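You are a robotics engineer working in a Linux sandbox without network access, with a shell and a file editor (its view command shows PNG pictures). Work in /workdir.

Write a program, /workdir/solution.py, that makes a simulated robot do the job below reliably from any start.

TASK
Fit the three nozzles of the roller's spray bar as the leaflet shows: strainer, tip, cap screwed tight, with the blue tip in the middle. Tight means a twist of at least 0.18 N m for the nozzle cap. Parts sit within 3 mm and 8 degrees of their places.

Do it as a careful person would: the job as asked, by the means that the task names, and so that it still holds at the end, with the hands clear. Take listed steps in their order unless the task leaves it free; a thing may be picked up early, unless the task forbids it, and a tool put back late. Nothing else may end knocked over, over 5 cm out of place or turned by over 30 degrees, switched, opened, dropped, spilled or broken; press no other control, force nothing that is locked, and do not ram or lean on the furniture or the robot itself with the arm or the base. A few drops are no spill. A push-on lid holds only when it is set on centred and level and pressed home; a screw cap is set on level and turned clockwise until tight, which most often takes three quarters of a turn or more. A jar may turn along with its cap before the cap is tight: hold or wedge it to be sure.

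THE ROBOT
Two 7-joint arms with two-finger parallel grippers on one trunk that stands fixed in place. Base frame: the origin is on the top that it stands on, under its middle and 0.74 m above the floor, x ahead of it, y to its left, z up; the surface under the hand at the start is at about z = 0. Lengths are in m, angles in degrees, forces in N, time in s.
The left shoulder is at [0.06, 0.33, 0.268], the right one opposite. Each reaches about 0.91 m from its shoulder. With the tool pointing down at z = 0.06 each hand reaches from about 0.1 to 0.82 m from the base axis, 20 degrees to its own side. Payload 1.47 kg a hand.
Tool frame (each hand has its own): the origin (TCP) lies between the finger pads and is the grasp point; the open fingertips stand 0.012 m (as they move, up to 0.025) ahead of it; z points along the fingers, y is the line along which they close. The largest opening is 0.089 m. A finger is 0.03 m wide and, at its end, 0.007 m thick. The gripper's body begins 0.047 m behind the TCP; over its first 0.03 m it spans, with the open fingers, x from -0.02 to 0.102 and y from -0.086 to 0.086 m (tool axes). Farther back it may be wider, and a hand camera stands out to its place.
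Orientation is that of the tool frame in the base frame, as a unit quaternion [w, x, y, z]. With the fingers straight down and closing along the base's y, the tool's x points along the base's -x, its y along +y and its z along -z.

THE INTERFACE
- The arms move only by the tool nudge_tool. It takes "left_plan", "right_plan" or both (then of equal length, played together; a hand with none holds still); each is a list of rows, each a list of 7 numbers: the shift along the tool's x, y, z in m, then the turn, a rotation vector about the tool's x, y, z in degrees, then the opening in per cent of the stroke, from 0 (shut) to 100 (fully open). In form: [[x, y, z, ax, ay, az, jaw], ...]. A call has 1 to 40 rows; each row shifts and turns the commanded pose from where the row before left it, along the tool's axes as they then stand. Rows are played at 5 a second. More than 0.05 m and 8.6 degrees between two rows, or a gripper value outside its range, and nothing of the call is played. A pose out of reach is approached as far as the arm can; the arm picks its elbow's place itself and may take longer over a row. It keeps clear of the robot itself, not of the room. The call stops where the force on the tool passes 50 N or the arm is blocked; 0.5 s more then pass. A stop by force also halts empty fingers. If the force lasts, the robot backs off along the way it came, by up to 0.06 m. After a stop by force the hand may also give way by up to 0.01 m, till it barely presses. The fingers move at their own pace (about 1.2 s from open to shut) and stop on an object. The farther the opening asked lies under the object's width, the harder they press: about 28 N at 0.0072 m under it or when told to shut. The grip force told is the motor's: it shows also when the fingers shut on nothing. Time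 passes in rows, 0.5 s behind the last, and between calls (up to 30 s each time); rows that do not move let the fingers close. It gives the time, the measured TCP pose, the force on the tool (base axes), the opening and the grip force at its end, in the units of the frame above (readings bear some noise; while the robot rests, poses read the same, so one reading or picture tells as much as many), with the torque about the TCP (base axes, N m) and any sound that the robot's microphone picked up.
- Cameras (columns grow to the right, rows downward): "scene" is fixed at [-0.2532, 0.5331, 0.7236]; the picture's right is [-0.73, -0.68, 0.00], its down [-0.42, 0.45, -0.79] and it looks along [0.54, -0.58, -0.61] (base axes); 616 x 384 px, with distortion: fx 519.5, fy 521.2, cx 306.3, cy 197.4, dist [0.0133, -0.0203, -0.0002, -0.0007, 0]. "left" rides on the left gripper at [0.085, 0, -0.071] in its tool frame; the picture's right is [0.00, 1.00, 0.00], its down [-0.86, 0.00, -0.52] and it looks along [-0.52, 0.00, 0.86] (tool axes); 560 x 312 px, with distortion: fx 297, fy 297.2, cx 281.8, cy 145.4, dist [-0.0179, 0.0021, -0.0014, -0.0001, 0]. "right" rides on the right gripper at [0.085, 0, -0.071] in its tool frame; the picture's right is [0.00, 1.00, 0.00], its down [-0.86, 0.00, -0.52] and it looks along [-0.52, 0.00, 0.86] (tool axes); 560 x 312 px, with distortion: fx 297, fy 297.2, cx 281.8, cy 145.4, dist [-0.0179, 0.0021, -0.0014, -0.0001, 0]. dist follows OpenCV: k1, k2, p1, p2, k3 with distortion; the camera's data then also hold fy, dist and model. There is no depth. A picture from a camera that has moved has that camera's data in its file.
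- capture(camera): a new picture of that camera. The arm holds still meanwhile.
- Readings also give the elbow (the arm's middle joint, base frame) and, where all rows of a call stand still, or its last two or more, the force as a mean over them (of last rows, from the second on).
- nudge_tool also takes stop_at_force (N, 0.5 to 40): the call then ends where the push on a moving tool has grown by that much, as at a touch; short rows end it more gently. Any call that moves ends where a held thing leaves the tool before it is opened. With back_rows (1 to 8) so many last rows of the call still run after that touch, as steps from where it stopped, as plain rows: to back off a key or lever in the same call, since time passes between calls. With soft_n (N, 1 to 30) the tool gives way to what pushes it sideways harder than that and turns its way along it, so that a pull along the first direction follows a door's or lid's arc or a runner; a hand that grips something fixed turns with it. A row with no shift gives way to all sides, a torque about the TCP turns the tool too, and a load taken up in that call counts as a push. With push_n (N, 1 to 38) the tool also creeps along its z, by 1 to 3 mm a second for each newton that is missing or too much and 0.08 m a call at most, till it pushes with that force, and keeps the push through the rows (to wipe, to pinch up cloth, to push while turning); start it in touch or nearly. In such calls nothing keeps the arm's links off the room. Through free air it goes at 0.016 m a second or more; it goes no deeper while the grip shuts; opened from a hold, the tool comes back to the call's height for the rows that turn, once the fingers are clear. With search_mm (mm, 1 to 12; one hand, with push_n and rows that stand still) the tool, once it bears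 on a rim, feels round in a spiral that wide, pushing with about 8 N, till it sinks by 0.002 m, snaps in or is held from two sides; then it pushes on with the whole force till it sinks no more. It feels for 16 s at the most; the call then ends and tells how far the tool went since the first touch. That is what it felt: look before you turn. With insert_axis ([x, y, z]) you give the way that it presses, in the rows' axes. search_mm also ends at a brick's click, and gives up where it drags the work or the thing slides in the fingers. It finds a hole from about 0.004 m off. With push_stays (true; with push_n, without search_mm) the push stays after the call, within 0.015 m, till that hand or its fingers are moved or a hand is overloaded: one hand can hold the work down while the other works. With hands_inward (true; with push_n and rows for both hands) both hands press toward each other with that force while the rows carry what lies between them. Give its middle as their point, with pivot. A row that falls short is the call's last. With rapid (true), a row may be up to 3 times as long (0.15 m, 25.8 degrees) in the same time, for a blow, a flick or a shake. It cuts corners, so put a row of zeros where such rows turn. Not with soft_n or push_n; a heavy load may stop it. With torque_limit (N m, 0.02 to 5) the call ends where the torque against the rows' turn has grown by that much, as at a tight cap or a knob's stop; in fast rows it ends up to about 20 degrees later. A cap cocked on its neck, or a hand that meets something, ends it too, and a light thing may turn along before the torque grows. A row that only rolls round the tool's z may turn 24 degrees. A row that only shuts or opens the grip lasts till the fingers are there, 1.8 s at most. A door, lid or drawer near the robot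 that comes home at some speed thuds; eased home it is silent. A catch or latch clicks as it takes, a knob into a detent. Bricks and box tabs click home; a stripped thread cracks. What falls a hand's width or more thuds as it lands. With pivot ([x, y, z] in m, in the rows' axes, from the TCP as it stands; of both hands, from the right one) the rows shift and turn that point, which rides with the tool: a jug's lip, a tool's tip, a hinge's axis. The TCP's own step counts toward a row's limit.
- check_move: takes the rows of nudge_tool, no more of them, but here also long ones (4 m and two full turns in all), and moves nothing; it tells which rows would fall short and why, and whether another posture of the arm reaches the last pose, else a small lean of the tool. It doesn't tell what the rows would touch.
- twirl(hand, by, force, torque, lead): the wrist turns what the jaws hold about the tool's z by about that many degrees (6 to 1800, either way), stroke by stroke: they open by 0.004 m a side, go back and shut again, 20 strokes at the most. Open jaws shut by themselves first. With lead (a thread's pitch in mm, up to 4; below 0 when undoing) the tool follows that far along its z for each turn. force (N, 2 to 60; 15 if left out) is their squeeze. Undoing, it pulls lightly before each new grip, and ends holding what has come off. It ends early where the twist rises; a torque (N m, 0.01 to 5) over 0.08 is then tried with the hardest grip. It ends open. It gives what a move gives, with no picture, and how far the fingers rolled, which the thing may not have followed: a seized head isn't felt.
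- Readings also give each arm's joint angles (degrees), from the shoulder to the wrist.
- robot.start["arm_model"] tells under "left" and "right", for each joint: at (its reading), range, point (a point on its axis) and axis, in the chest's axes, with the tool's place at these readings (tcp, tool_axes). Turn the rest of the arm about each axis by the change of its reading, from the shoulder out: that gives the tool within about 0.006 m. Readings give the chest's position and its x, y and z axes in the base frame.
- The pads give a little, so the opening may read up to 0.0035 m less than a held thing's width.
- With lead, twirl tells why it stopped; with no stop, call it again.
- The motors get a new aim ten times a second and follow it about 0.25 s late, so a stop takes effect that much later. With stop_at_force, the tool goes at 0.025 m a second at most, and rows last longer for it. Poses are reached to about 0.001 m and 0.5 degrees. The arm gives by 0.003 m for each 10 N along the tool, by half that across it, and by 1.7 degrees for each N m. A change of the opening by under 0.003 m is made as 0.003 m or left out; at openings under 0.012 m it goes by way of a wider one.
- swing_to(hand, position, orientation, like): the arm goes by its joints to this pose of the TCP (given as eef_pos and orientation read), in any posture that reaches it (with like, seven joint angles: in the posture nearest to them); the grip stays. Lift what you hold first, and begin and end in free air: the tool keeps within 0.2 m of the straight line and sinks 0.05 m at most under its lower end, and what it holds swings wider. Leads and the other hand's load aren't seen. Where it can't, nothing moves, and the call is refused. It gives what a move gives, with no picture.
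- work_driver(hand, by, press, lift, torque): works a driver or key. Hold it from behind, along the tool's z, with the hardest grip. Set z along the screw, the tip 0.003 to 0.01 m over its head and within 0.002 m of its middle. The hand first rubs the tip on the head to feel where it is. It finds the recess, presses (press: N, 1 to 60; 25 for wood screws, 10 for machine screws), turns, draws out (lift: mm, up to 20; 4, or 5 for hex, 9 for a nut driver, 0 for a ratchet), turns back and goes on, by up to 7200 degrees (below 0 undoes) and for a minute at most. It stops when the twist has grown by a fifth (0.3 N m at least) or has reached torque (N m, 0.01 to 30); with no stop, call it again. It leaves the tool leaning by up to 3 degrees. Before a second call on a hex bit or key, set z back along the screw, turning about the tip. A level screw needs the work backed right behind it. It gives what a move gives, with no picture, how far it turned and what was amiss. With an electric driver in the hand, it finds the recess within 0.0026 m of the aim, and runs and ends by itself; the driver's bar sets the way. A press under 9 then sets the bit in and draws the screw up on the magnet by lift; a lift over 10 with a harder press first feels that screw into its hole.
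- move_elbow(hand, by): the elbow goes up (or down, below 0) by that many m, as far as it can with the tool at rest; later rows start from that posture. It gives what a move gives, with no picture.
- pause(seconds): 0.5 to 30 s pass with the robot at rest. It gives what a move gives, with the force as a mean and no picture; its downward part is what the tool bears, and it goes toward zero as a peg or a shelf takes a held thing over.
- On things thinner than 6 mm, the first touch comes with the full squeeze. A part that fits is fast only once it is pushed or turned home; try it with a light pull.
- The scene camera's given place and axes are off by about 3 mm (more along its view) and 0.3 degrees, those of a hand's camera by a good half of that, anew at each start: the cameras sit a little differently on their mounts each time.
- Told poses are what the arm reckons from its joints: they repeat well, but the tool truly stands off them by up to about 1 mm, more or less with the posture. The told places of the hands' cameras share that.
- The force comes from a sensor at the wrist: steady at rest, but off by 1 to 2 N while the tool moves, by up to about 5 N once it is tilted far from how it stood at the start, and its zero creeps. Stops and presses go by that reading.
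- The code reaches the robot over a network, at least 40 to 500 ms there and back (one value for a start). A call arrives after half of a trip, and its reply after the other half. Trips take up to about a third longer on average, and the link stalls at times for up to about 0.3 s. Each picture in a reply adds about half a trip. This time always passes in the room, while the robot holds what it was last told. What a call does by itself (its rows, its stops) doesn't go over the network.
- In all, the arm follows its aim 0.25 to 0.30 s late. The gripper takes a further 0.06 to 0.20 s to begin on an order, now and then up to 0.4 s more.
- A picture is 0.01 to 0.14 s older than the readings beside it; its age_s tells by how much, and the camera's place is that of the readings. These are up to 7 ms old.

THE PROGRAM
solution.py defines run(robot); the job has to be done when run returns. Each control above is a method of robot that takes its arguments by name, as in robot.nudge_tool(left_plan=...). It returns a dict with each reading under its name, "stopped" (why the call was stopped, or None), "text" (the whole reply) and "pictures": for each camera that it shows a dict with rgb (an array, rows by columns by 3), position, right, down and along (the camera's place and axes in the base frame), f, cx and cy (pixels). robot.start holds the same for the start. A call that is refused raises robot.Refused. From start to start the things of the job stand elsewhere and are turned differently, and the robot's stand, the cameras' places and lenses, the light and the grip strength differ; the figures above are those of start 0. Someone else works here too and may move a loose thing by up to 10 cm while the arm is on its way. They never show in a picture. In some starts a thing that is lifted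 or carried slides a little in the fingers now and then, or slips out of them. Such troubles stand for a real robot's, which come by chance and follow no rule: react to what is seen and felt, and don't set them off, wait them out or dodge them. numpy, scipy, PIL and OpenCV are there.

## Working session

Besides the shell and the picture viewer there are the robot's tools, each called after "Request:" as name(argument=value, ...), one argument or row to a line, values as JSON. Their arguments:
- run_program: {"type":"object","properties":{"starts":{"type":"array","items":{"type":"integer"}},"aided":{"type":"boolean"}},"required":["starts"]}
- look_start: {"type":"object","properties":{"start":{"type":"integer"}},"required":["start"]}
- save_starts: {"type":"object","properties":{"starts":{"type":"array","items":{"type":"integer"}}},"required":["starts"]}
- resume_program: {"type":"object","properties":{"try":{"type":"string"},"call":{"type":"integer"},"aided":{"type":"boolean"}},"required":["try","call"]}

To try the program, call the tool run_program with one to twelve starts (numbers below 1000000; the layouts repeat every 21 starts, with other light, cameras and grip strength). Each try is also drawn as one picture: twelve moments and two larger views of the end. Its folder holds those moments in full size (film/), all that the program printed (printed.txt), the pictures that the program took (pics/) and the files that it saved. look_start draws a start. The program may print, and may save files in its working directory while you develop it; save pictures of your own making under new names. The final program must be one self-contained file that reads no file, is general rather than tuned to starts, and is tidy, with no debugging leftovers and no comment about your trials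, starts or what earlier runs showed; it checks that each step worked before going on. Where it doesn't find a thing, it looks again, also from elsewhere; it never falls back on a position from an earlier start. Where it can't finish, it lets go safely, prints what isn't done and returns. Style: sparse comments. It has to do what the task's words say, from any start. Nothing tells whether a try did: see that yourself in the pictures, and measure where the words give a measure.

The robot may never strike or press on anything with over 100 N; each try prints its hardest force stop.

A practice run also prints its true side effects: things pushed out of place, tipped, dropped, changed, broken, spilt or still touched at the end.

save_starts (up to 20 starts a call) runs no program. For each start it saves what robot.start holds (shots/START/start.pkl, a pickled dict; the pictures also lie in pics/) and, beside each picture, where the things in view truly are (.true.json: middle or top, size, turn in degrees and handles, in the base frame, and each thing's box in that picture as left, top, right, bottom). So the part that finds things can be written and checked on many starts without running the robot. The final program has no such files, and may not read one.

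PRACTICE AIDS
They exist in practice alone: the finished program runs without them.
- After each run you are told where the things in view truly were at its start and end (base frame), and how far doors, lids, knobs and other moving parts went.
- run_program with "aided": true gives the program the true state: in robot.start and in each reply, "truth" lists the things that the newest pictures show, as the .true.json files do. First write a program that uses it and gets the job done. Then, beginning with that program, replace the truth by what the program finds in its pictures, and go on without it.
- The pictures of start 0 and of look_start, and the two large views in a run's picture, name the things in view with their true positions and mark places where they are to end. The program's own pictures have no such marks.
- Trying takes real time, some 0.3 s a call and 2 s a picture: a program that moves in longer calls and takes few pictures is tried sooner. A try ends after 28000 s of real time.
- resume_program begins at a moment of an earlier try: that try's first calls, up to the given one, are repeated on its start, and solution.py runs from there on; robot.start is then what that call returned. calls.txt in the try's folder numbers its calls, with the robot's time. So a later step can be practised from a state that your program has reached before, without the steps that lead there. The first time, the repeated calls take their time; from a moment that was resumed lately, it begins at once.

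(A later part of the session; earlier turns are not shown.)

Request:
run_program(
  starts=[53,37,38,40,41,56,46,29],
  aided=true,
)

```text
start 53: the program ran to its end; ended at 1073 s after 566 calls; force stops 0; side effects: none; picture: runs/035_start53/film.png
truly, at the start (base frame, m): nozzle strainer middle [0.336, 0.446, 0.016], turned -84.0 degrees; red spray tip middle [0.198, 0.106, 0.015], turned -135.0 degrees; nozzle strainer middle [0.648, 0.449, 0.016], turned 145.0 degrees; blue spray tip middle [0.307, 0.271, 0.011], turned 83.0 degrees; nozzle strainer middle [0.34, 0.309, 0.016], turned 24.0 degrees; red spray tip middle [0.091, 0.122, 0.011], turned -79.0 degrees; nozzle cap middle [0.361, 0.523, 0.009], turned -80.0 degrees; nozzle cap middle [0.399, 0.278, 0.009], turned 78.0 degrees; spray bar leaflet middle [0.665, 0.053, 0.133], turned -134.0 degrees
truly, at the end (base frame, m): red spray tip middle [0.364, 0.109, 0.1], turned -167.0 degrees; blue spray tip middle [0.446, 0.191, 0.1], turned 67.0 degrees; red spray tip middle [0.526, 0.272, 0.1], turned -124.0 degrees; nozzle cap middle [0.445, 0.191, 0.092], turned -130.0 degrees; nozzle cap middle [0.527, 0.272, 0.092], turned -102.0 degrees; nozzle cap middle [0.364, 0.11, 0.092], turned 67.0 degrees; spray bar leaflet middle [0.665, 0.053, 0.133], turned -134.0 degrees
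All three nozzles are fitted and tight. @76

start 37: the program ran to its end; ended at 1101 s after 528 calls; force stops 0; side effects: none; picture: runs/035_start37/film.png
truly, at the start (base frame, m): nozzle strainer middle [0.012, 0.164, 0.016], turned 100.0 degrees; red spray tip middle [0.082, -0.145, 0.011], turned -94.0 degrees; nozzle strainer middle [0.227, 0.051, 0.016], turned 36.0 degrees; blue spray tip middle [0.248, -0.152, 0.011], turned 3.0 degrees; nozzle strainer middle [0.247, 0.184, 0.016], turned 136.0 degrees; red spray tip middle [0.319, -0.3, 0.011], turned -82.0 degrees; nozzle cap middle [0.325, 0.27, 0.009], turned 80.0 degrees; nozzle cap middle [0.172, -0.099, 0.009], turned -154.0 degrees; nozzle cap middle [0.131, 0.046, 0.009], turned 124.0 degrees; spray bar leaflet middle [0.527, 0.09, 0.133], turned -100.0 degrees
truly, at the end (base frame, m): red spray tip middle [0.33, -0.115, 0.1], turned -51.0 degrees; blue spray tip middle [0.33, 0.0, 0.1], turned 1.0 degrees; red spray tip middle [0.33, 0.115, 0.1], turned 19.0 degrees; nozzle cap middle [0.33, -0.115, 0.092], turned 20.0 degrees; nozzle cap middle [0.33, 0.0, 0.092], turned -117.0 degrees; nozzle cap middle [0.33, 0.115, 0.092], turned 143.0 degrees; spray bar leaflet middle [0.527, 0.09, 0.133], turned -100.0 degrees
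All three nozzles are fitted and tight. @74

start 38: the program ran to its end; ended at 1464 s after 667 calls; force stops 0; side effects: none; picture: runs/035_start38/film.png
truly, at the start (base frame, m): nozzle strainer middle [0.101, 0.062, 0.016], turned 13.0 degrees; red spray tip middle [0.062, -0.221, 0.011], turned -164.0 degrees; nozzle strainer middle [0.188, -0.217, 0.016], turned 113.0 degrees; blue spray tip middle [0.14, -0.22, 0.011], turned 107.0 degrees; nozzle strainer middle [0.339, 0.114, 0.016], turned 105.0 degrees; red spray tip middle [0.327, -0.442, 0.011], turned -117.0 degrees; nozzle cap middle [0.285, 0.276, 0.009], turned -58.0 degrees; nozzle cap middle [0.226, -0.083, 0.009], turned 118.0 degrees; nozzle cap middle [0.1, -0.16, 0.009], turned 102.0 degrees; spray bar leaflet middle [0.514, -0.134, 0.133], turned -97.0 degrees; hose clips box middle [0.615, 0.32, 0.045], turned -84.0 degrees
truly, at the end (base frame, m): red spray tip middle [0.28, -0.265, 0.1], turned -71.0 degrees; blue spray tip middle [0.279, -0.15, 0.099], turned 141.0 degrees; red spray tip middle [0.28, -0.035, 0.1], turned -163.0 degrees; nozzle cap middle [0.28, -0.035, 0.092], turned -25.0 degrees; nozzle cap middle [0.28, -0.265, 0.092], turned 39.0 degrees; nozzle cap middle [0.28, -0.15, 0.092], turned 119.0 degrees; spray bar leaflet middle [0.514, -0.134, 0.133], turned -97.0 degrees
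Trying again: the red tip slid in the fingers. @35
Trying again: the right hand did not get to its place: stopped (right hand): the held thing left the tool; the commanded pose is now the measured one. @53
All three nozzles are fitted and tight. @102

start 40: the program ran to its end; ended at 1501 s after 749 calls; force stops 0; side effects: none; picture: runs/035_start40/film.png
truly, at the start (base frame, m): nozzle strainer middle [0.071, -0.157, 0.016], turned 141.0 degrees; red spray tip middle [0.244, -0.411, 0.011], turned -49.0 degrees; nozzle strainer middle [0.331, -0.249, 0.016], turned -136.0 degrees; blue spray tip middle [0.282, -0.187, 0.011], turned -120.0 degrees; nozzle strainer middle [0.425, -0.293, 0.016], turned -30.0 degrees; red spray tip middle [0.55, -0.336, 0.011], turned -123.0 degrees; nozzle cap middle [0.355, -0.458, 0.009], turned 91.0 degrees; nozzle cap middle [0.137, -0.005, 0.009], turned -4.0 degrees; nozzle cap middle [0.348, -0.327, 0.009], turned -119.0 degrees; spray bar leaflet middle [0.505, -0.096, 0.133], turned -42.0 degrees
truly, at the end (base frame, m): nozzle strainer middle [0.293, -0.11, 0.08], turned -172.0 degrees; red spray tip middle [0.456, -0.272, 0.1], turned -31.0 degrees; blue spray tip middle [0.375, -0.19, 0.1], turned -105.0 degrees; red spray tip middle [0.55, -0.336, 0.011], turned -123.0 degrees; nozzle cap middle [0.456, -0.272, 0.092], turned 96.0 degrees; nozzle cap middle [0.137, -0.005, 0.009], turned -4.0 degrees; nozzle cap middle [0.375, -0.191, 0.092], turned -159.0 degrees; spray bar leaflet middle [0.505, -0.096, 0.133], turned -42.0 degrees
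Trying again: no red tip was found. @56
Trying again: no red tip was found. @70
Trying again: no red tip was found. @107
Trying again: no red tip was found. @121
Not done: nozzle 3 lacks its red tip, cap. @122

start 41: the program ran to its end; ended at 1043 s after 503 calls; force stops 0; side effects: none; picture: runs/035_start41/film.png
truly, at the start (base frame, m): nozzle strainer middle [0.573, 0.423, 0.016], turned -143.0 degrees; red spray tip middle [0.162, -0.01, 0.011], turned 28.0 degrees; nozzle strainer middle [0.326, 0.14, 0.016], turned -3.0 degrees; blue spray tip middle [0.347, 0.042, 0.011], turned 87.0 degrees; nozzle strainer middle [0.598, 0.207, 0.016], turned -68.0 degrees; red spray tip middle [0.204, -0.091, 0.011], turned -60.0 degrees; nozzle cap middle [0.285, 0.184, 0.009], turned -71.0 degrees; nozzle cap middle [0.32, 0.251, 0.009], turned 174.0 degrees; nozzle cap middle [0.041, 0.102, 0.009], turned 152.0 degrees; spray bar leaflet middle [0.57, -0.019, 0.133], turned -134.0 degrees
truly, at the end (base frame, m): red spray tip middle [0.293, 0.038, 0.1], turned 59.0 degrees; blue spray tip middle [0.375, 0.12, 0.1], turned 89.0 degrees; nozzle strainer middle [0.375, 0.12, 0.08], turned -54.0 degrees; red spray tip middle [0.456, 0.202, 0.1], turned -45.0 degrees; nozzle cap middle [0.375, 0.12, 0.092], turned -81.0 degrees; nozzle cap middle [0.293, 0.039, 0.092], turned 173.0 degrees; nozzle cap middle [0.456, 0.202, 0.092], turned -176.0 degrees; spray bar leaflet middle [0.57, -0.019, 0.133], turned -134.0 degrees
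Trying again: the strainer was not gripped as meant. @26
All three nozzles are fitted and tight. @80

start 56: the program ran to its end; ended at 1344 s after 631 calls; force stops 0; side effects: none; picture: runs/035_start56/film.png
truly, at the start (base frame, m): red spray tip middle [0.243, -0.228, 0.011], turned 35.0 degrees; nozzle strainer middle [0.089, -0.14, 0.016], turned 52.0 degrees; nozzle strainer middle [0.219, -0.074, 0.016], turned 24.0 degrees; nozzle cap middle [0.137, -0.238, 0.009], turned 148.0 degrees; nozzle cap middle [0.155, -0.123, 0.009], turned -82.0 degrees; spray bar leaflet middle [0.463, -0.242, 0.133], turned -98.0 degrees; penetrating oil can middle [0.615, -0.67, 0.099], turned -90.0 degrees; hose clips box middle [0.615, 0.32, 0.045], turned -84.0 degrees
truly, at the end (base frame, m): red spray tip middle [0.28, -0.265, 0.099], turned 93.0 degrees; blue spray tip middle [0.28, -0.15, 0.1], turned -23.0 degrees; red spray tip middle [0.28, -0.035, 0.099], turned 95.0 degrees; nozzle cap middle [0.28, -0.035, 0.092], turned 6.0 degrees; nozzle cap middle [0.28, -0.15, 0.092], turned -161.0 degrees; nozzle cap middle [0.28, -0.265, 0.092], turned -139.0 degrees; spray bar leaflet middle [0.463, -0.242, 0.133], turned -98.0 degrees
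Trying again: the strainer was not gripped as meant. @26
Trying again: the left hand did not get to its place: it fell short. @37
All three nozzles are fitted and tight. @87

start 46: the program ran to its end; ended at 1276 s after 620 calls; force stops 0; side effects: none; picture: runs/035_start46/film.png
truly, at the start (base frame, m): nozzle strainer middle [0.124, 0.158, 0.016], turned 27.0 degrees; red spray tip middle [0.153, -0.176, 0.011], turned 11.0 degrees; nozzle strainer middle [0.18, 0.094, 0.016], turned 144.0 degrees; blue spray tip middle [0.101, -0.152, 0.011], turned 103.0 degrees; nozzle strainer middle [0.301, 0.234, 0.016], turned -144.0 degrees; nozzle cap middle [0.223, 0.019, 0.009], turned -40.0 degrees; nozzle cap middle [0.286, -0.105, 0.009], turned -104.0 degrees; spray bar leaflet middle [0.573, 0.049, 0.133], turned -76.0 degrees; hose clips box middle [0.665, 0.42, 0.045], turned -84.0 degrees
truly, at the end (base frame, m): red spray tip middle [0.33, -0.165, 0.1], turned 42.0 degrees; blue spray tip middle [0.33, -0.05, 0.1], turned 148.0 degrees; red spray tip middle [0.331, 0.065, 0.1], turned -105.0 degrees; nozzle cap middle [0.33, 0.065, 0.092], turned 136.0 degrees; nozzle cap middle [0.33, -0.05, 0.092], turned -9.0 degrees; nozzle cap middle [0.33, -0.165, 0.092], turned -126.0 degrees; spray bar leaflet middle [0.573, 0.049, 0.133], turned -76.0 degrees
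Trying again: the cap was not gripped as meant. @49
Trying again: the cap was not gripped as meant. @77
All three nozzles are fitted and tight. @90

start 29: the program ran to its end; ended at 1304 s after 589 calls; force stops 0; side effects: none; picture: runs/035_start29/film.png
truly, at the start (base frame, m): nozzle strainer middle [0.175, 0.195, 0.016], turned 111.0 degrees; red spray tip middle [0.215, -0.135, 0.015], turned -90.0 degrees; nozzle strainer middle [0.278, 0.31, 0.016], turned 26.0 degrees; blue spray tip middle [0.252, -0.051, 0.009], turned -100.0 degrees; nozzle strainer middle [0.294, 0.165, 0.016], turned -169.0 degrees; red spray tip middle [0.159, -0.216, 0.011], turned 27.0 degrees; nozzle cap middle [0.145, -0.027, 0.009], turned 104.0 degrees; nozzle cap middle [0.291, 0.374, 0.009], turned -95.0 degrees; nozzle cap middle [0.313, -0.157, 0.009], turned -153.0 degrees; spray bar leaflet middle [0.545, 0.115, 0.133], turned -97.0 degrees
truly, at the end (base frame, m): red spray tip middle [0.33, -0.015, 0.1], turned -74.0 degrees; blue spray tip middle [0.33, 0.1, 0.1], turned 94.0 degrees; red spray tip middle [0.33, 0.214, 0.1], turned 133.0 degrees; nozzle cap middle [0.33, 0.215, 0.092], turned 124.0 degrees; nozzle cap middle [0.33, -0.015, 0.092], turned -159.0 degrees; nozzle cap middle [0.33, 0.1, 0.092], turned -160.0 degrees; spray bar leaflet middle [0.545, 0.115, 0.133], turned -97.0 degrees
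Trying again: the left hand did not get to its place: stopped (left hand): the held thing left the tool; the commanded pose is now the measured one. @37
All three nozzles are fitted and tight. @94
```

```bash
cd /workdir; ls; ls tmp; wc -l src/*; cat tmp/build.sh
```

```text
pics
runs
shots
solution.py
src
start0
tmp
bars.pkl
base.py
bot2.py
build.sh
crop.py
dev.py
e1.py
e2.py
e3.py
e4.py
e5.py
e6.py
e7.py
e8.py
e9.py
ed.py
g1.py
g2.py
g3.py
g4.py
geo.py
kin.py
lg.sh
lib.py
m0.png
m1.png
m1.py
m1.txt
m2.txt
mock.py
mont.py
mrun.py
o1.txt
o2.txt
s0.png
show.py
sol.py
src_v4
story.py
t1.py
t10.py
t11.py
t12.py
t13.py
t14.py
t15.py
t16.py
t17.py
t18.py
t19.py
t2.py
t20.py
t21.py
t22.py
t23.py
t24.py
t25.py
t26.py
t27.py
t28.py
t3.py
t4.py
t5.py
t6.py
t7.py
t8.py
t9.py
trk.py
truth.py
v.png
v0.png
v1.png
view.py
x2.py
x_cap.py
x_drop.py
x_flip.py
x_insp.py
x_up.py
xh.py
xres.py
   99 src/a_geometry.py
  133 src/b_models.py
  287 src/c_vision.py
  108 src/d_kinematics.py
  337 src/e_arm.py
   90 src/f_grasps.py
  474 src/g_job.py
 1528 total
#!/bin/bash
# usage: build.sh [extra.py]  (dev build)   |   build.sh final
cd /workdir
if [ "$1" = final ]; then cat src/[a-y]_*.py > solution.py; else cat src/[a-y]_*.py tmp/dev.py "$@" > solution.py; fi
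python -c "import ast;ast.parse(open('/workdir/solution.py').read())" && wc -l solution.py
```

```bash
cd /workdir; cat src/a_geometry.py src/b_models.py
```

```text
"""Fits strainers, tips and caps to the three nozzles of the spray bar."""
from dataclasses import dataclass, field
from functools import lru_cache
from itertools import product

import cv2
import numpy as np
from numpy.linalg import inv, norm
from scipy.ndimage import map_coordinates
from scipy.optimize import least_squares
from scipy.spatial.transform import Rotation


class Trouble(Exception):
    """A step did not work."""


class Refusal(Trouble):
    """The robot declined a call, and nothing moved."""


# ---------------------------------------------------------------- geometry

def pose(position=(0, 0, 0), turn=np.eye(3)):
    frame = np.eye(4)
    frame[:3, :3], frame[:3, 3] = turn, position
    return frame


def shift(x=0.0, y=0.0, z=0.0):
    return pose((x, y, z))


def spin(axis, degrees):
    i, j = {"x": (1, 2), "y": (2, 0), "z": (0, 1)}[axis]
    frame = np.eye(4)
    frame[i, i] = frame[j, j] = np.cos(np.radians(degrees))
    frame[j, i] = np.sin(np.radians(degrees))
    frame[i, j] = -frame[j, i]
    return frame


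def flat(x, y, yaw):
    return shift(x, y) @ spin("z", yaw)


def apply(frames, points):
    return np.asarray(points) @ frames[..., :3, :3].swapaxes(-1, -2) + frames[..., None, :3, 3]


def heading(vector):
    return np.degrees(np.arctan2(vector[1], vector[0]))


def wrap(degrees, period=360):
    return (degrees + period / 2) % period - period / 2


def gap(a, b):
    """Distance and angle between two poses."""
    cosine = (np.sum(a[:3, :3] * b[:3, :3]) - 1) / 2
    return norm(a[:3, 3] - b[:3, 3]), np.degrees(np.arccos(np.clip(cosine, -1, 1)))


DOWN = spin("y", 180)
CORNERS = np.array(list(product((-1, 1), repeat=3)))


@dataclass
class Block:
    """A box, its upright edges grown by a radius."""
    frame: np.ndarray
    half: tuple
    radius: float = 0.0

    def moved(self, frame):
        return Block(frame @ self.frame, self.half, self.radius)

    def corners(self, margin=0.0):
        return apply(self.frame, CORNERS * (np.add(self.half, (self.radius, self.radius, 0)) + margin))

    def skin(self, pitch):
        axes = [np.linspace(-h, h, int(np.ceil(2 * h / pitch)) + 1) for h in self.half]
        points = np.array(list(product(*axes)))
        return apply(self.frame, points[np.isclose(abs(points), self.half).any(1)])

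    def distance(self, points):
        x, y, z = np.moveaxis(abs((points - self.frame[:3, 3]) @ self.frame[:3, :3]) - self.half, -1, 0)
        side = np.hypot(x.clip(0), y.clip(0)) + np.maximum(x, y).clip(None, 0) - self.radius
        return np.hypot(side.clip(0), z.clip(0)) + np.maximum(side, z).clip(None, 0)


def box(x, y, z, radius=0.0):
    spans = np.array([x, y, z], float)
    return Block(pose(spans.mean(1)), tuple(np.ptp(spans, axis=1) / 2), radius)


def around(middle, half):
    return middle - half, middle + half


# ---------------------------------------------------------------- the things

# Bar frame: origin on the bench under the middle nozzle, x toward the leaflet, y along the bar.
NOZZLES = (-0.115, 0.0, 0.115)
RIM, BORE, BORE_HEIGHT = 0.092, 0.0076, 0.0915
CLAMPS = (-0.171, 0.171)
RACK_X, RACK_Y, RACK_PITCH, RACK_FLOOR = -0.1165, 0.236, 0.055, 0.004
RACK_WEBS = (-0.31, -0.263, -0.209, -0.16, 0.16, 0.209, 0.263, 0.31)
COLOURED = [box(around(0, 0.026), around(y, 0.013), (0, 0.066)) for y in CLAMPS]
COLOURED += [box(around(0, 0.048), around(y, 0.016), (0, 0.008)) for y in CLAMPS]
COLOURED += [box(around(0, 0.015), y, (0.025, 0.056)) for y in ((-0.226, -0.19), (0.19, 0.252))]
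BAR = COLOURED + [box(around(0, 0.015), around(0, 0.19), (0.025, 0.056))]
BAR += [box(around(0, 0.028), around(y, 0.011), (0.030, 0.050)) for y in NOZZLES]
BAR += [box(around(0, 0.018), around(y, 0.015), (0.022, 0.060)) for y in NOZZLES]
NECKS = [box((0, 0), (y, y), (0.05, RIM), 0.013) for y in NOZZLES]
RACKS = [box(around(RACK_X, 0.0175), around(y, 0.078), (0, top)) for y, top in ((-RACK_Y, 0.010), (RACK_Y, 0.016))]
RACK_FEET = [box(around(RACK_X, 0.0175), around(y, 0.096), (0, RACK_FLOOR)) for y in (-RACK_Y, RACK_Y)]
# The wall with its posts, the stores along it, the lamp overhead and the benches to either side.
KEEP_OUT = [box((0.41, 2), (-2, 2), (0, 2)), box((0.26, 2), (-2, 2), (0, 0.24)), box((-0.05, 2), (-2, 2), (1.2, 2)),
            box((-0.4, 2), (-2, -0.85), (0, 0.35)), box((-0.4, 2), (0.85, 2), (0, 0.35))]

# Leaflet frame: origin at the middle of its lower edge, from which it leans back along x.
LEAN = 27
LEAFLET = box((0, 0.002), around(0, 0.21), (0, 0.305)).moved(spin("y", LEAN))

# Marks to find the furniture by: colour, height, weight and places.
BAR_MARKS = [
    ("green", 0.055, 2.0, list(product((-0.018, -0.006, 0.006, 0.018), CLAMPS))),
    ("green", 0.055, -2.0, [*product((-0.055, 0.055), CLAMPS), *product((0,), (-0.225, -0.115, 0.115, 0.225))]),
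    ("dark", 0.085, 1.0, list(product((0,), NOZZLES))),
    ("dark", 0.045, 1.0, list(product((-0.018, 0.018), NOZZLES))),
    ("dark", 0.045, -2.0, list(product((-0.018, 0, 0.018), (-0.0575, 0.0575)))),
    ("pale", 0.010, 1.0, list(product(around(RACK_X, 0.011), RACK_WEBS))),
    ("pale", 0.010, -1.0, list(product(around(RACK_X, 0.028), RACK_WEBS))),
]
LEAFLET_MARKS = [
    ("pale", 0.0, 2.0, list(product((0.008,), np.linspace(-0.2, 0.2, 11)))),
    ("pale", 0.0, -2.0, list(product((-0.008,), np.linspace(-0.2, 0.2, 11)))),
] + [("pale", z, weight, list(product((z * np.tan(np.radians(LEAN)),), (-y, y))))
     for z in (0.01, 0.05, 0.1) for weight, y in ((0.5, 0.202), (-0.5, 0.218))]


def circle(radius, height, count=24):
    angles = np.linspace(0, 2 * np.pi, count, endpoint=False)
    return np.stack([radius * np.cos(angles), radius * np.sin(angles), np.full(count, height)], 1)


def turned(*rings):
    """Convex pieces of a turned part from rings in mm: height, radius, colouring up to the next."""
    return [(np.vstack([circle(r0, z0), circle(r1, z1)]) / 1000, shade)
            for (z0, r0, shade), (z1, r1, _) in zip(rings, rings[1:]) if shade is not None]


@dataclass(eq=False)
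class Kind:
    """A sort of part. Its frame lies in its foot, z along its axis, a cap's wings along x."""
    name: str
    colour: str
    pieces: list
    height: float
    radius: float
    entry: float     # the height of its foot just before it can touch the nozzle
    seat: float      # the height of its foot once it is set on
    play: float      # how far over its seat it may be let go
    rests: tuple     # the tilts at which it comes to rest
    holds: tuple     # where it is gripped to fit it: height, width
    spares: tuple    # where else it can be gripped
    mouth: tuple = ()  # its open end: height, a radius on the rim, a radius inside
    winged: bool = False

    def __post_init__(self):
        self.points = np.vstack([points for points, _ in self.pieces])

    def gape(self, width):
        """An opening that clears the part, held at this width."""
        return round(max(width, 2 * self.radius) + 0.011, 3)


STRAINER = Kind(
    "strainer", "green",
    turned((0, 5.8, 1), (1, 6.6, 1), (4.8, 6.6, None), (4.8, 6.3, 0), (20.8, 6.3, None), (20.8, 7.2, 1),
           (28, 7.2, None), (28, 10.5, 1), (31, 10.5, None), (31.1, 5, 0.7), (31.2, 5, None)),
    height=0.031, radius=0.0105, entry=0.094, seat=0.0645, play=0.012, rests=(0, 82, 180),
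    holds=((0.0295, 0.021),), spares=((0.012, 0.013), (0.005, 0.013)), mouth=(0.031, 0.008, 0.0025))
RED, BLUE = (Kind(
    f"{colour} tip", colour,
    turned((0, 4.2, 1), (6, 4.5, None), (6, 10.5, 1), (8.7, 10.5, None), (8.7, 6.5, 1), (19.5, 6.5, 1), (21, 5, None),
           (21.1, 2.2, 0), (21.2, 2.2, None)),
    height=0.021, radius=0.0105, entry=0.0975, seat=0.0895, play=0.003, rests=(0, 42, 110, 180),
    holds=((0.0155, 0.013),), spares=((0.0074, 0.021),)) for colour in ("red", "blue"))
CAP = Kind(
    "cap", "yellow",
    turned((-0.1, 12, 0.7), (0, 12, None), (0, 16.5, 1), (18.5, 16.5, None), (18.6, 7, 0), (18.7, 7, None))
    + [(box(around(0, 0.023), around(0, 0.0025), (0.001, 0.0165)).corners(), 1)],
    height=0.0185, radius=0.0165, entry=0.098, seat=0.0868, play=0.0025, rests=(0, 90, 180),
    holds=((0.009, 0.033), (0.014, 0.033)), spares=((0.009, 0.046),), mouth=(0, 0.0148, 0.0105), winged=True)
STEPS = ((STRAINER,) * 3, (RED, BLUE, RED), (CAP,) * 3)


@dataclass(eq=False)
class Part:
    kind: Kind
    frame: np.ndarray
    score: float = 0.0
    detail: float = 0.0
    due: float = 0.0  # for a part that creeps, the time at which it gets to this place

    @property
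    def middle(self):
        return self.frame[:3, 3] + self.frame[:3, 2] * self.kind.height / 2

    @property
    def tilt(self):
        return np.degrees(np.arccos(self.frame[2, 2].clip(-1, 1)))

    def moved(self, frame):
        return Part(self.kind, frame @ self.frame, self.score, self.detail)

    def points(self):
        return apply(self.frame, self.kind.points)

    def blocks(self):
        body = box((0, 0), (0, 0), (0, self.kind.height), self.kind.radius)
        wings = [box(around(0, 0.023), around(0, 0.0025), (0, self.kind.height))] * self.kind.winged
        return [block.moved(self.frame) for block in [body] + wings]


def resting(kind, tilt, roll=0.0):
    """A part that rests on the level zero, its middle over the origin."""
    part = Part(kind, spin("y", tilt) @ spin("z", roll) @ shift(z=-kind.height / 2))
    return part.moved(shift(z=-part.points()[:, 2].min()))
```

```bash
cd /workdir; cat src/c_vision.py
```

```text
# ---------------------------------------------------------------- seeing

def ramp(values, low, high):
    return np.clip((values - low) / (high - low), 0, 1)


class View:
    """A picture, with its camera and its colours told apart."""

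    def __init__(self, picture):
        self.rgb = np.asarray(picture["rgb"])
        axes = np.array([picture["right"], picture["down"], picture["along"]]).T
        self.camera = pose(picture["position"], Rotation.from_matrix(axes).as_matrix())
        self.focal = np.array([picture["f"], picture.get("fy", picture["f"])])
        self.centre = np.array([picture["cx"], picture["cy"]])
        self.tool, self.opening = None, STROKE
        self.lens = np.array(picture.get("dist", np.zeros(5)), float)
        r, g, b = cv2.split(cv2.GaussianBlur(self.rgb.astype(np.float32), (0, 0), 0.6))
        top = np.maximum(np.maximum(r, g), b) + 10
        usual = np.percentile(top, 60)
        self.light = np.log((r + g + b) / 3 + 6)
        relative = self.light - cv2.GaussianBlur(self.light, (0, 0), 20)
        tint = (top - 10 - np.minimum(np.minimum(r, g), b)) / top
        sallow = (3 * g - 2 * r - b) / top
        self.maps = {
            "green": ramp((g - np.maximum(r, b)) / top, 0.05, 0.25),
            "red": ramp((r - g - abs(g - b)) / top, 0.15, 0.45),
            "blue": ramp((b - np.maximum(r, g)) / top, 0.13, 0.33),
            "yellow": ramp((g - b - 0.5 * abs(r - g)) / np.clip(top, 0.7 * usual, 1.2 * usual), 0.21, 0.38),
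            "dark": ramp(-relative, 0.1, 0.6) * ramp(r - b, 25, 5),
            "grey": ramp(tint, 0.8 * np.median(tint), 0.5 * np.median(tint)),
            "pale": ramp(tint, 0.28, 0.14) * ramp(relative, -0.15, 0.15),
            "glare": np.maximum(ramp(top / usual, 1.1, 1.25) * ramp(tint, 0.5, 0.4),
                                ramp(top / usual, 0.75, 0.95) * ramp(sallow - np.median(sallow), 0.04, 0.1)),
        }

    def project(self, points):
        local = (points - self.camera[:3, 3]) @ self.camera[:3, :3]
        x, y = np.moveaxis(local[..., :2] / local[..., 2:].clip(1e-3), -1, 0).clip(-3, 3)
        k1, k2, p1, p2, k3 = self.lens
        r2 = (x * x + y * y).clip(None, 1.6)
        scale = 1 + r2 * (k1 + r2 * (k2 + r2 * k3))
        bent = (x * scale + 2 * p1 * x * y + p2 * (r2 + 2 * x * x), y * scale + 2 * p2 * x * y + p1 * (r2 + 2 * y * y))
        return np.stack(bent, -1) * self.focal + self.centre

    def sample(self, image, points, mode="constant"):
        pixels = self.project(points)
        return map_coordinates(image, [pixels[..., 1], pixels[..., 0]], order=1, mode=mode)

    def on_level(self, pixel, height):
        matrix = np.array([[self.focal[0], 0, self.centre[0]], [0, self.focal[1], self.centre[1]], [0, 0, 1]])
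        ideal = cv2.undistortPoints(np.array([[pixel]], float), matrix, self.lens)[0, 0]
        ray = self.camera[:3, :3] @ [*ideal, 1]
        return self.camera[:3, 3] + ray * (height - self.camera[2, 3]) / min(ray[2], -1e-3)

    def cover(self, blocks, margin):
        """Which pixels show none of the blocks."""
        clear = np.ones(self.light.shape, np.float32)
        for block in blocks:
            outline = cv2.convexHull(np.rint(self.project(block.corners(margin))).astype(np.int32))
            cv2.fillConvexPoly(clear, outline, 0)
        return clear

    def past_fingers(self):
        return self.cover([block.moved(self.tool) for block in fingers(self.opening)], 0.0005)

    def scale(self, point):
        """Pixels to the metre at a point."""
        return self.focal[0] / max((point - self.camera[:3, 3]) @ self.camera[:3, 2], 0.02)

    def detail(self, point):
        """Pixels to the metre along the bench, the worst way."""
        ray = self.camera[:3, 3] - point
        return self.focal[0] * ray[2] / (ray @ ray)


def locate(views, marks, frame, x_span, y_span, yaw_span, pitch=0.005, reach=0.36):
    """The pose on the bench, within spans in a frame, at which the marks match the views best."""
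    pad = int(reach / pitch)
    xs, ys = (np.arange(low - pad * pitch, high + pad * pitch, pitch) for low, high in (x_span, y_span))
    size = (len(xs) - 2 * pad, len(ys) - 2 * pad)
    plans = {}
    for colour, height in {mark[:2] for mark in marks}:
        grid = apply(frame, np.stack(np.broadcast_arrays(xs[:, None], ys, height), -1))
        plan = sum(view.sample(view.maps[colour], grid) for view in views)
        plans[colour, height] = cv2.GaussianBlur(plan, (0, 0), 1.2)
    guesses = []
    for yaw in np.arange(*yaw_span, 1.5):
        total = np.zeros(size)
        for colour, height, weight, places in marks:
            for i, j in pad + np.rint(np.array(places) @ spin("z", yaw)[:2, :2].T / pitch).astype(int):
                total += weight / len(places) * plans[colour, height][i:i + size[0], j:j + size[1]]
        i, j = np.unravel_index(total.argmax(), size)
        guesses.append((total[i, j], xs[pad + i], ys[pad + j], yaw))
    score, x, y, yaw = max(guesses)
    return frame @ flat(x, y, yaw), score


def find_bore(view, guess):
    """The middle of a bare nozzle's black bore near a guess, or None."""
    middle = np.array([*guess[:2], BORE_HEIGHT])
    for span, pitch in ((0.014, 0.0007), (0.0008, 0.0001)):
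        steps = np.arange(-span, span + pitch / 2, pitch)
        middles = middle + list(product(steps, steps, [0]))
        inner, outer = (view.sample(view.light, middles[:, None] + circle(BORE + step, 0, 48), "nearest")
                        for step in (-0.001, 0.001))
        contrast = np.tanh((outer - inner) / 0.6).mean(1)
        middle = middles[contrast.argmax()]
    return middle if contrast.max() > 0.35 else None


class Patch:
    """The piece of a picture round a part, in which its drawn shape is held against its colour."""

    def __init__(self, view, colour, clear, place):
        clear = np.maximum(clear, colour > 0.3)
        self.view, self.scale = view, view.scale(place)
        half = int(0.045 * self.scale) + 3
        middle = np.rint(view.project(place)).astype(int)
        self.corner, self.size = middle - half, 2 * half + 1
        crop = np.hstack([np.eye(2), -self.corner[:, None]])
        self.seen, self.clear, self.glare = (cv2.warpAffine(image, crop, (self.size,) * 2)
                                             for image in (colour, clear, view.maps["glare"] * (1 - colour)))
        self.brush = cv2.getStructuringElement(cv2.MORPH_ELLIPSE, (2 * int(0.004 * self.scale + 1) + 1,) * 2)

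    def draw(self, part):
        fine = 4 if self.size < 120 else 2
        canvas = np.zeros((self.size * fine,) * 2, np.uint8)
        points = (self.view.project(part.points()) - self.corner + 0.5) * fine - 0.5
        cuts = np.cumsum([len(piece) for piece, _ in part.kind.pieces])[:-1]
        pixels = np.split(np.rint(points * 16).astype(np.int32), cuts)
        facing = np.sign((self.view.camera[:3, 3] - part.middle) @ part.frame[:3, 2])
        for index in np.argsort([facing * piece[:, 2].mean() for piece, _ in part.kind.pieces]):
            cv2.fillConvexPoly(canvas, cv2.convexHull(pixels[index]), 255 * part.kind.pieces[index][1], cv2.LINE_8, 4)
        return cv2.resize(canvas, (self.size,) * 2, interpolation=cv2.INTER_AREA).astype(np.float32) / 255

    def telling(self, part):
        """How much each pixel counts; glare may whiten the top of a tip or cap."""
        return self.clear if part.kind is STRAINER else self.clear * (1 - 0.85 * self.glare)

    def shown(self, part):
        """The share of the part that nothing hides."""
        shape = self.draw(part)
        return float((shape * self.clear).sum() / (shape.sum() + 1e-6))

    def score(self, part):
        """The overlap of shape and colour."""
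        shape = self.draw(part)
        near = cv2.dilate(shape, self.brush) * self.telling(part)
        return float((np.minimum(shape, self.seen) * near).sum() / ((np.maximum(shape, self.seen) * near).sum() + 1))

    def hollow(self, part):
        """From -1 to 1, whether a part's mouth looks darker than its rim; 0 if it faces away."""
        height, *radii = part.kind.mouth
        sight = apply(inv(part.frame), [self.view.camera[:3, 3]])[0] - (0, 0, height)
        rim, inside = (self.view.sample(self.view.light, apply(part.frame, circle(radius, height)), "nearest")
                       for radius in radii)
        facing = np.sign(height - part.kind.height / 2) * sight[2] / norm(sight)
        return (2 * ramp(np.median(rim - inside), 0.08, 0.3) - 1) * ramp(facing, 0.2, 0.5)

    def belief(self, part):
        """The score, weighed by what speaks for this way of resting."""
        belief = self.score(part) + (0.04 + 0.3 * (1 - self.shown(part)) if part.tilt < 5 else 0)
        if part.kind.mouth:
            belief += 0.15 * self.hollow(part)
        if part.kind is STRAINER:
            mesh = apply(part.frame, [(0, 0, z) for z in np.linspace(0.005, 0.02, 6)])
            metal = sum(self.view.sample(self.view.maps[name], mesh, "nearest") for name in ("grey", "green", "dark"))
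            belief -= 0.2 * (1 - metal.clip(0, 1).mean())
        return belief

    def slide(self, part):
        """The part, moved level to where its shape matches best and still covers the middle of the patch."""
        shape = self.draw(part)
        stencil = shape - 0.5 * (cv2.dilate(shape, self.brush) - shape)
        votes = cv2.filter2D((2 * self.seen - 1) * self.telling(part), -1, stencil, borderType=cv2.BORDER_CONSTANT)
        covering = cv2.dilate((shape[::-1, ::-1] > 0.3).astype(np.uint8), None)
        move = np.array(cv2.minMaxLoc(votes, covering)[3]) - self.size // 2
        return part.moved(pose(self.view.on_level(self.view.project(part.middle) + move, part.middle[2]) - part.middle))

    def fit(self, part, leeway, axes=np.eye(3)):
        """Adjust a part's pose by about the leeway: m along the axes, then degrees about them."""
        pivot, leeway = pose(part.middle, axes), np.array(leeway, float)
        free = np.flatnonzero(leeway)
        steps = np.repeat([0.6 / self.scale, 4.0], 3)[free]
        weights = (cv2.dilate(self.draw(part), self.brush, iterations=2) > 0) * self.telling(part)

        def posed(values):
            motion = np.zeros(6)
            motion[free] = values * steps
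            turn = Rotation.from_rotvec(motion[3:], degrees=True).as_matrix()
            return part.moved(pivot @ pose(motion[:3], turn) @ inv(pivot))

        def misses(values):
            difference = cv2.GaussianBlur((self.draw(posed(values)) - self.seen) * weights, (0, 0), 1.0)
            return np.concatenate([difference.ravel(), values * steps / leeway[free]])

        values = np.zeros(len(free))
        for _ in range(12):
            slopes = np.stack([misses(values + unit) - misses(values - unit) for unit in np.eye(len(free))], 1) / 2
            move = np.linalg.lstsq(slopes, -misses(values), rcond=None)[0]
            values += move / max(1, abs(move).max() / 4)
            if abs(move).max() < 0.05:
                break
        result = posed(values)
        result.score = self.score(result)
        return result


def refit(view, part, leeway, axes=np.eye(3), hidden=()):
    """A part's pose, adjusted to a hand's picture; as it was if the picture cannot show it."""
    patch = Patch(view, view.maps[part.kind.colour], view.past_fingers() * view.cover(hidden, 0.001), part.middle)
    return patch.fit(part, leeway, axes) if patch.shown(part) > 0.4 else part


def seen_on(view, part):
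    """A part on a nozzle, at the height and turn that a picture shows."""
    axes = spin("z", heading(view.tool[:, 0]))[:3, :3]
    return refit(view, part, (0, 0.002, 0.005, 0, 0, 40 * part.kind.winged), axes)


def sits(part):
    return part.score > 0.4 and part.frame[2, 3] < part.kind.seat + 0.004


def floor_under(part, bar):
    """The height on which a part stands at its place: the bench, a rack, its foot or the floor of a hole."""
    x, y, _ = apply(inv(bar), [part.middle])[0]
    for rack, foot in zip(RACKS, RACK_FEET):
        if rack.distance(np.array([x, y, 0.002])) < 0:
            hole = wrap(abs(y) - RACK_Y, RACK_PITCH)
            return RACK_FLOOR if np.hypot(x - RACK_X, hole) < 0.008 and part.tilt < 10 else 2 * rack.half[2]
        if foot.distance(np.array([x, y, 0.002])) < 0.002:
            return RACK_FLOOR
    return 0.0


def fit_loose(patch, kind, pixel, bar):
    """The way of resting that best explains a patch of a kind's colour."""
    guesses = []
    for tilt in kind.rests:
        level = tilt % 180 == 0
        yaws = (range(0, 180, 20) if kind.winged else [0]) if level else range(0, 360, 20)
        parts = [resting(kind, tilt, roll).moved(spin("z", yaw))
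                 for yaw, roll in product(yaws, (0, 50, 90, 130) if kind.winged and not level else [0])]
        parts = [patch.slide(part.moved(shift(*patch.view.on_level(pixel, part.middle[2])[:2]))) for part in parts]
        guesses.append(max(((patch.belief(part), part) for part in parts), key=lambda guess: guess[0]))
    fits = []
    for (belief, part), floor in product(guesses, (0.0, RACK_FLOOR, *(2 * rack.half[2] for rack in RACKS))):
        middle = patch.view.on_level(patch.view.project(part.middle), part.middle[2] + floor)
        raised = part.moved(pose(middle - part.middle))
        if belief > max(0.35, max(guess[0] for guess in guesses) - 0.2) and floor in (0, floor_under(raised, bar)):
            fit = patch.fit(raised, (0.01, 0.01, 0, 0, 0, 40 * (kind.winged or 5 < part.tilt < 175)))
            fits.append((patch.belief(fit) - 0.1 * (floor_under(fit, bar) != floor), fit))
    return max(fits, key=lambda fit: fit[0])[1] if fits else None


def find_loose(view, clear, plain, bar, kinds):
    """The parts of these kinds on the bench, given which pixels are clear and which hold nothing of like colour."""
    found = []
    for kind in kinds:
        colour = view.maps[kind.colour] * plain
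        left = (colour > 0.5).astype(np.uint8)
        for _ in range(12):
            _, labels, stats, _ = cv2.connectedComponentsWithStats(left)
            if len(stats) < 2 or stats[1:, 4].max() < 12:
                break
            blob = labels == 1 + stats[1:, 4].argmax()
            depth = cv2.distanceTransform(blob.astype(np.uint8), cv2.DIST_L2, 3)
            pixel = np.array(cv2.minMaxLoc(depth)[3], float)
            place = view.on_level(pixel, kind.height / 2)
            x, y, _ = apply(inv(bar), [place])[0]
            size = blob.sum() / (np.pi * (kind.radius * view.scale(place)) ** 2)
            part = None
            if -0.48 < x < 0.26 and abs(y) < 0.75 and 0.25 < size < 6:
                patch = Patch(view, colour, clear, place)
                part = fit_loose(patch, kind, pixel, bar)
            if (part and part.score > 0.55 and patch.shown(part) > 0.6
                    and all(norm(part.middle - known.middle) > 0.015 for known in found)):
                part.detail = view.detail(part.middle) * patch.shown(part) ** 2
                found.append(part)
                left *= view.cover(part.blocks(), 0.001).astype(np.uint8)
            else:
                left[blob] = 0
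    return found
```

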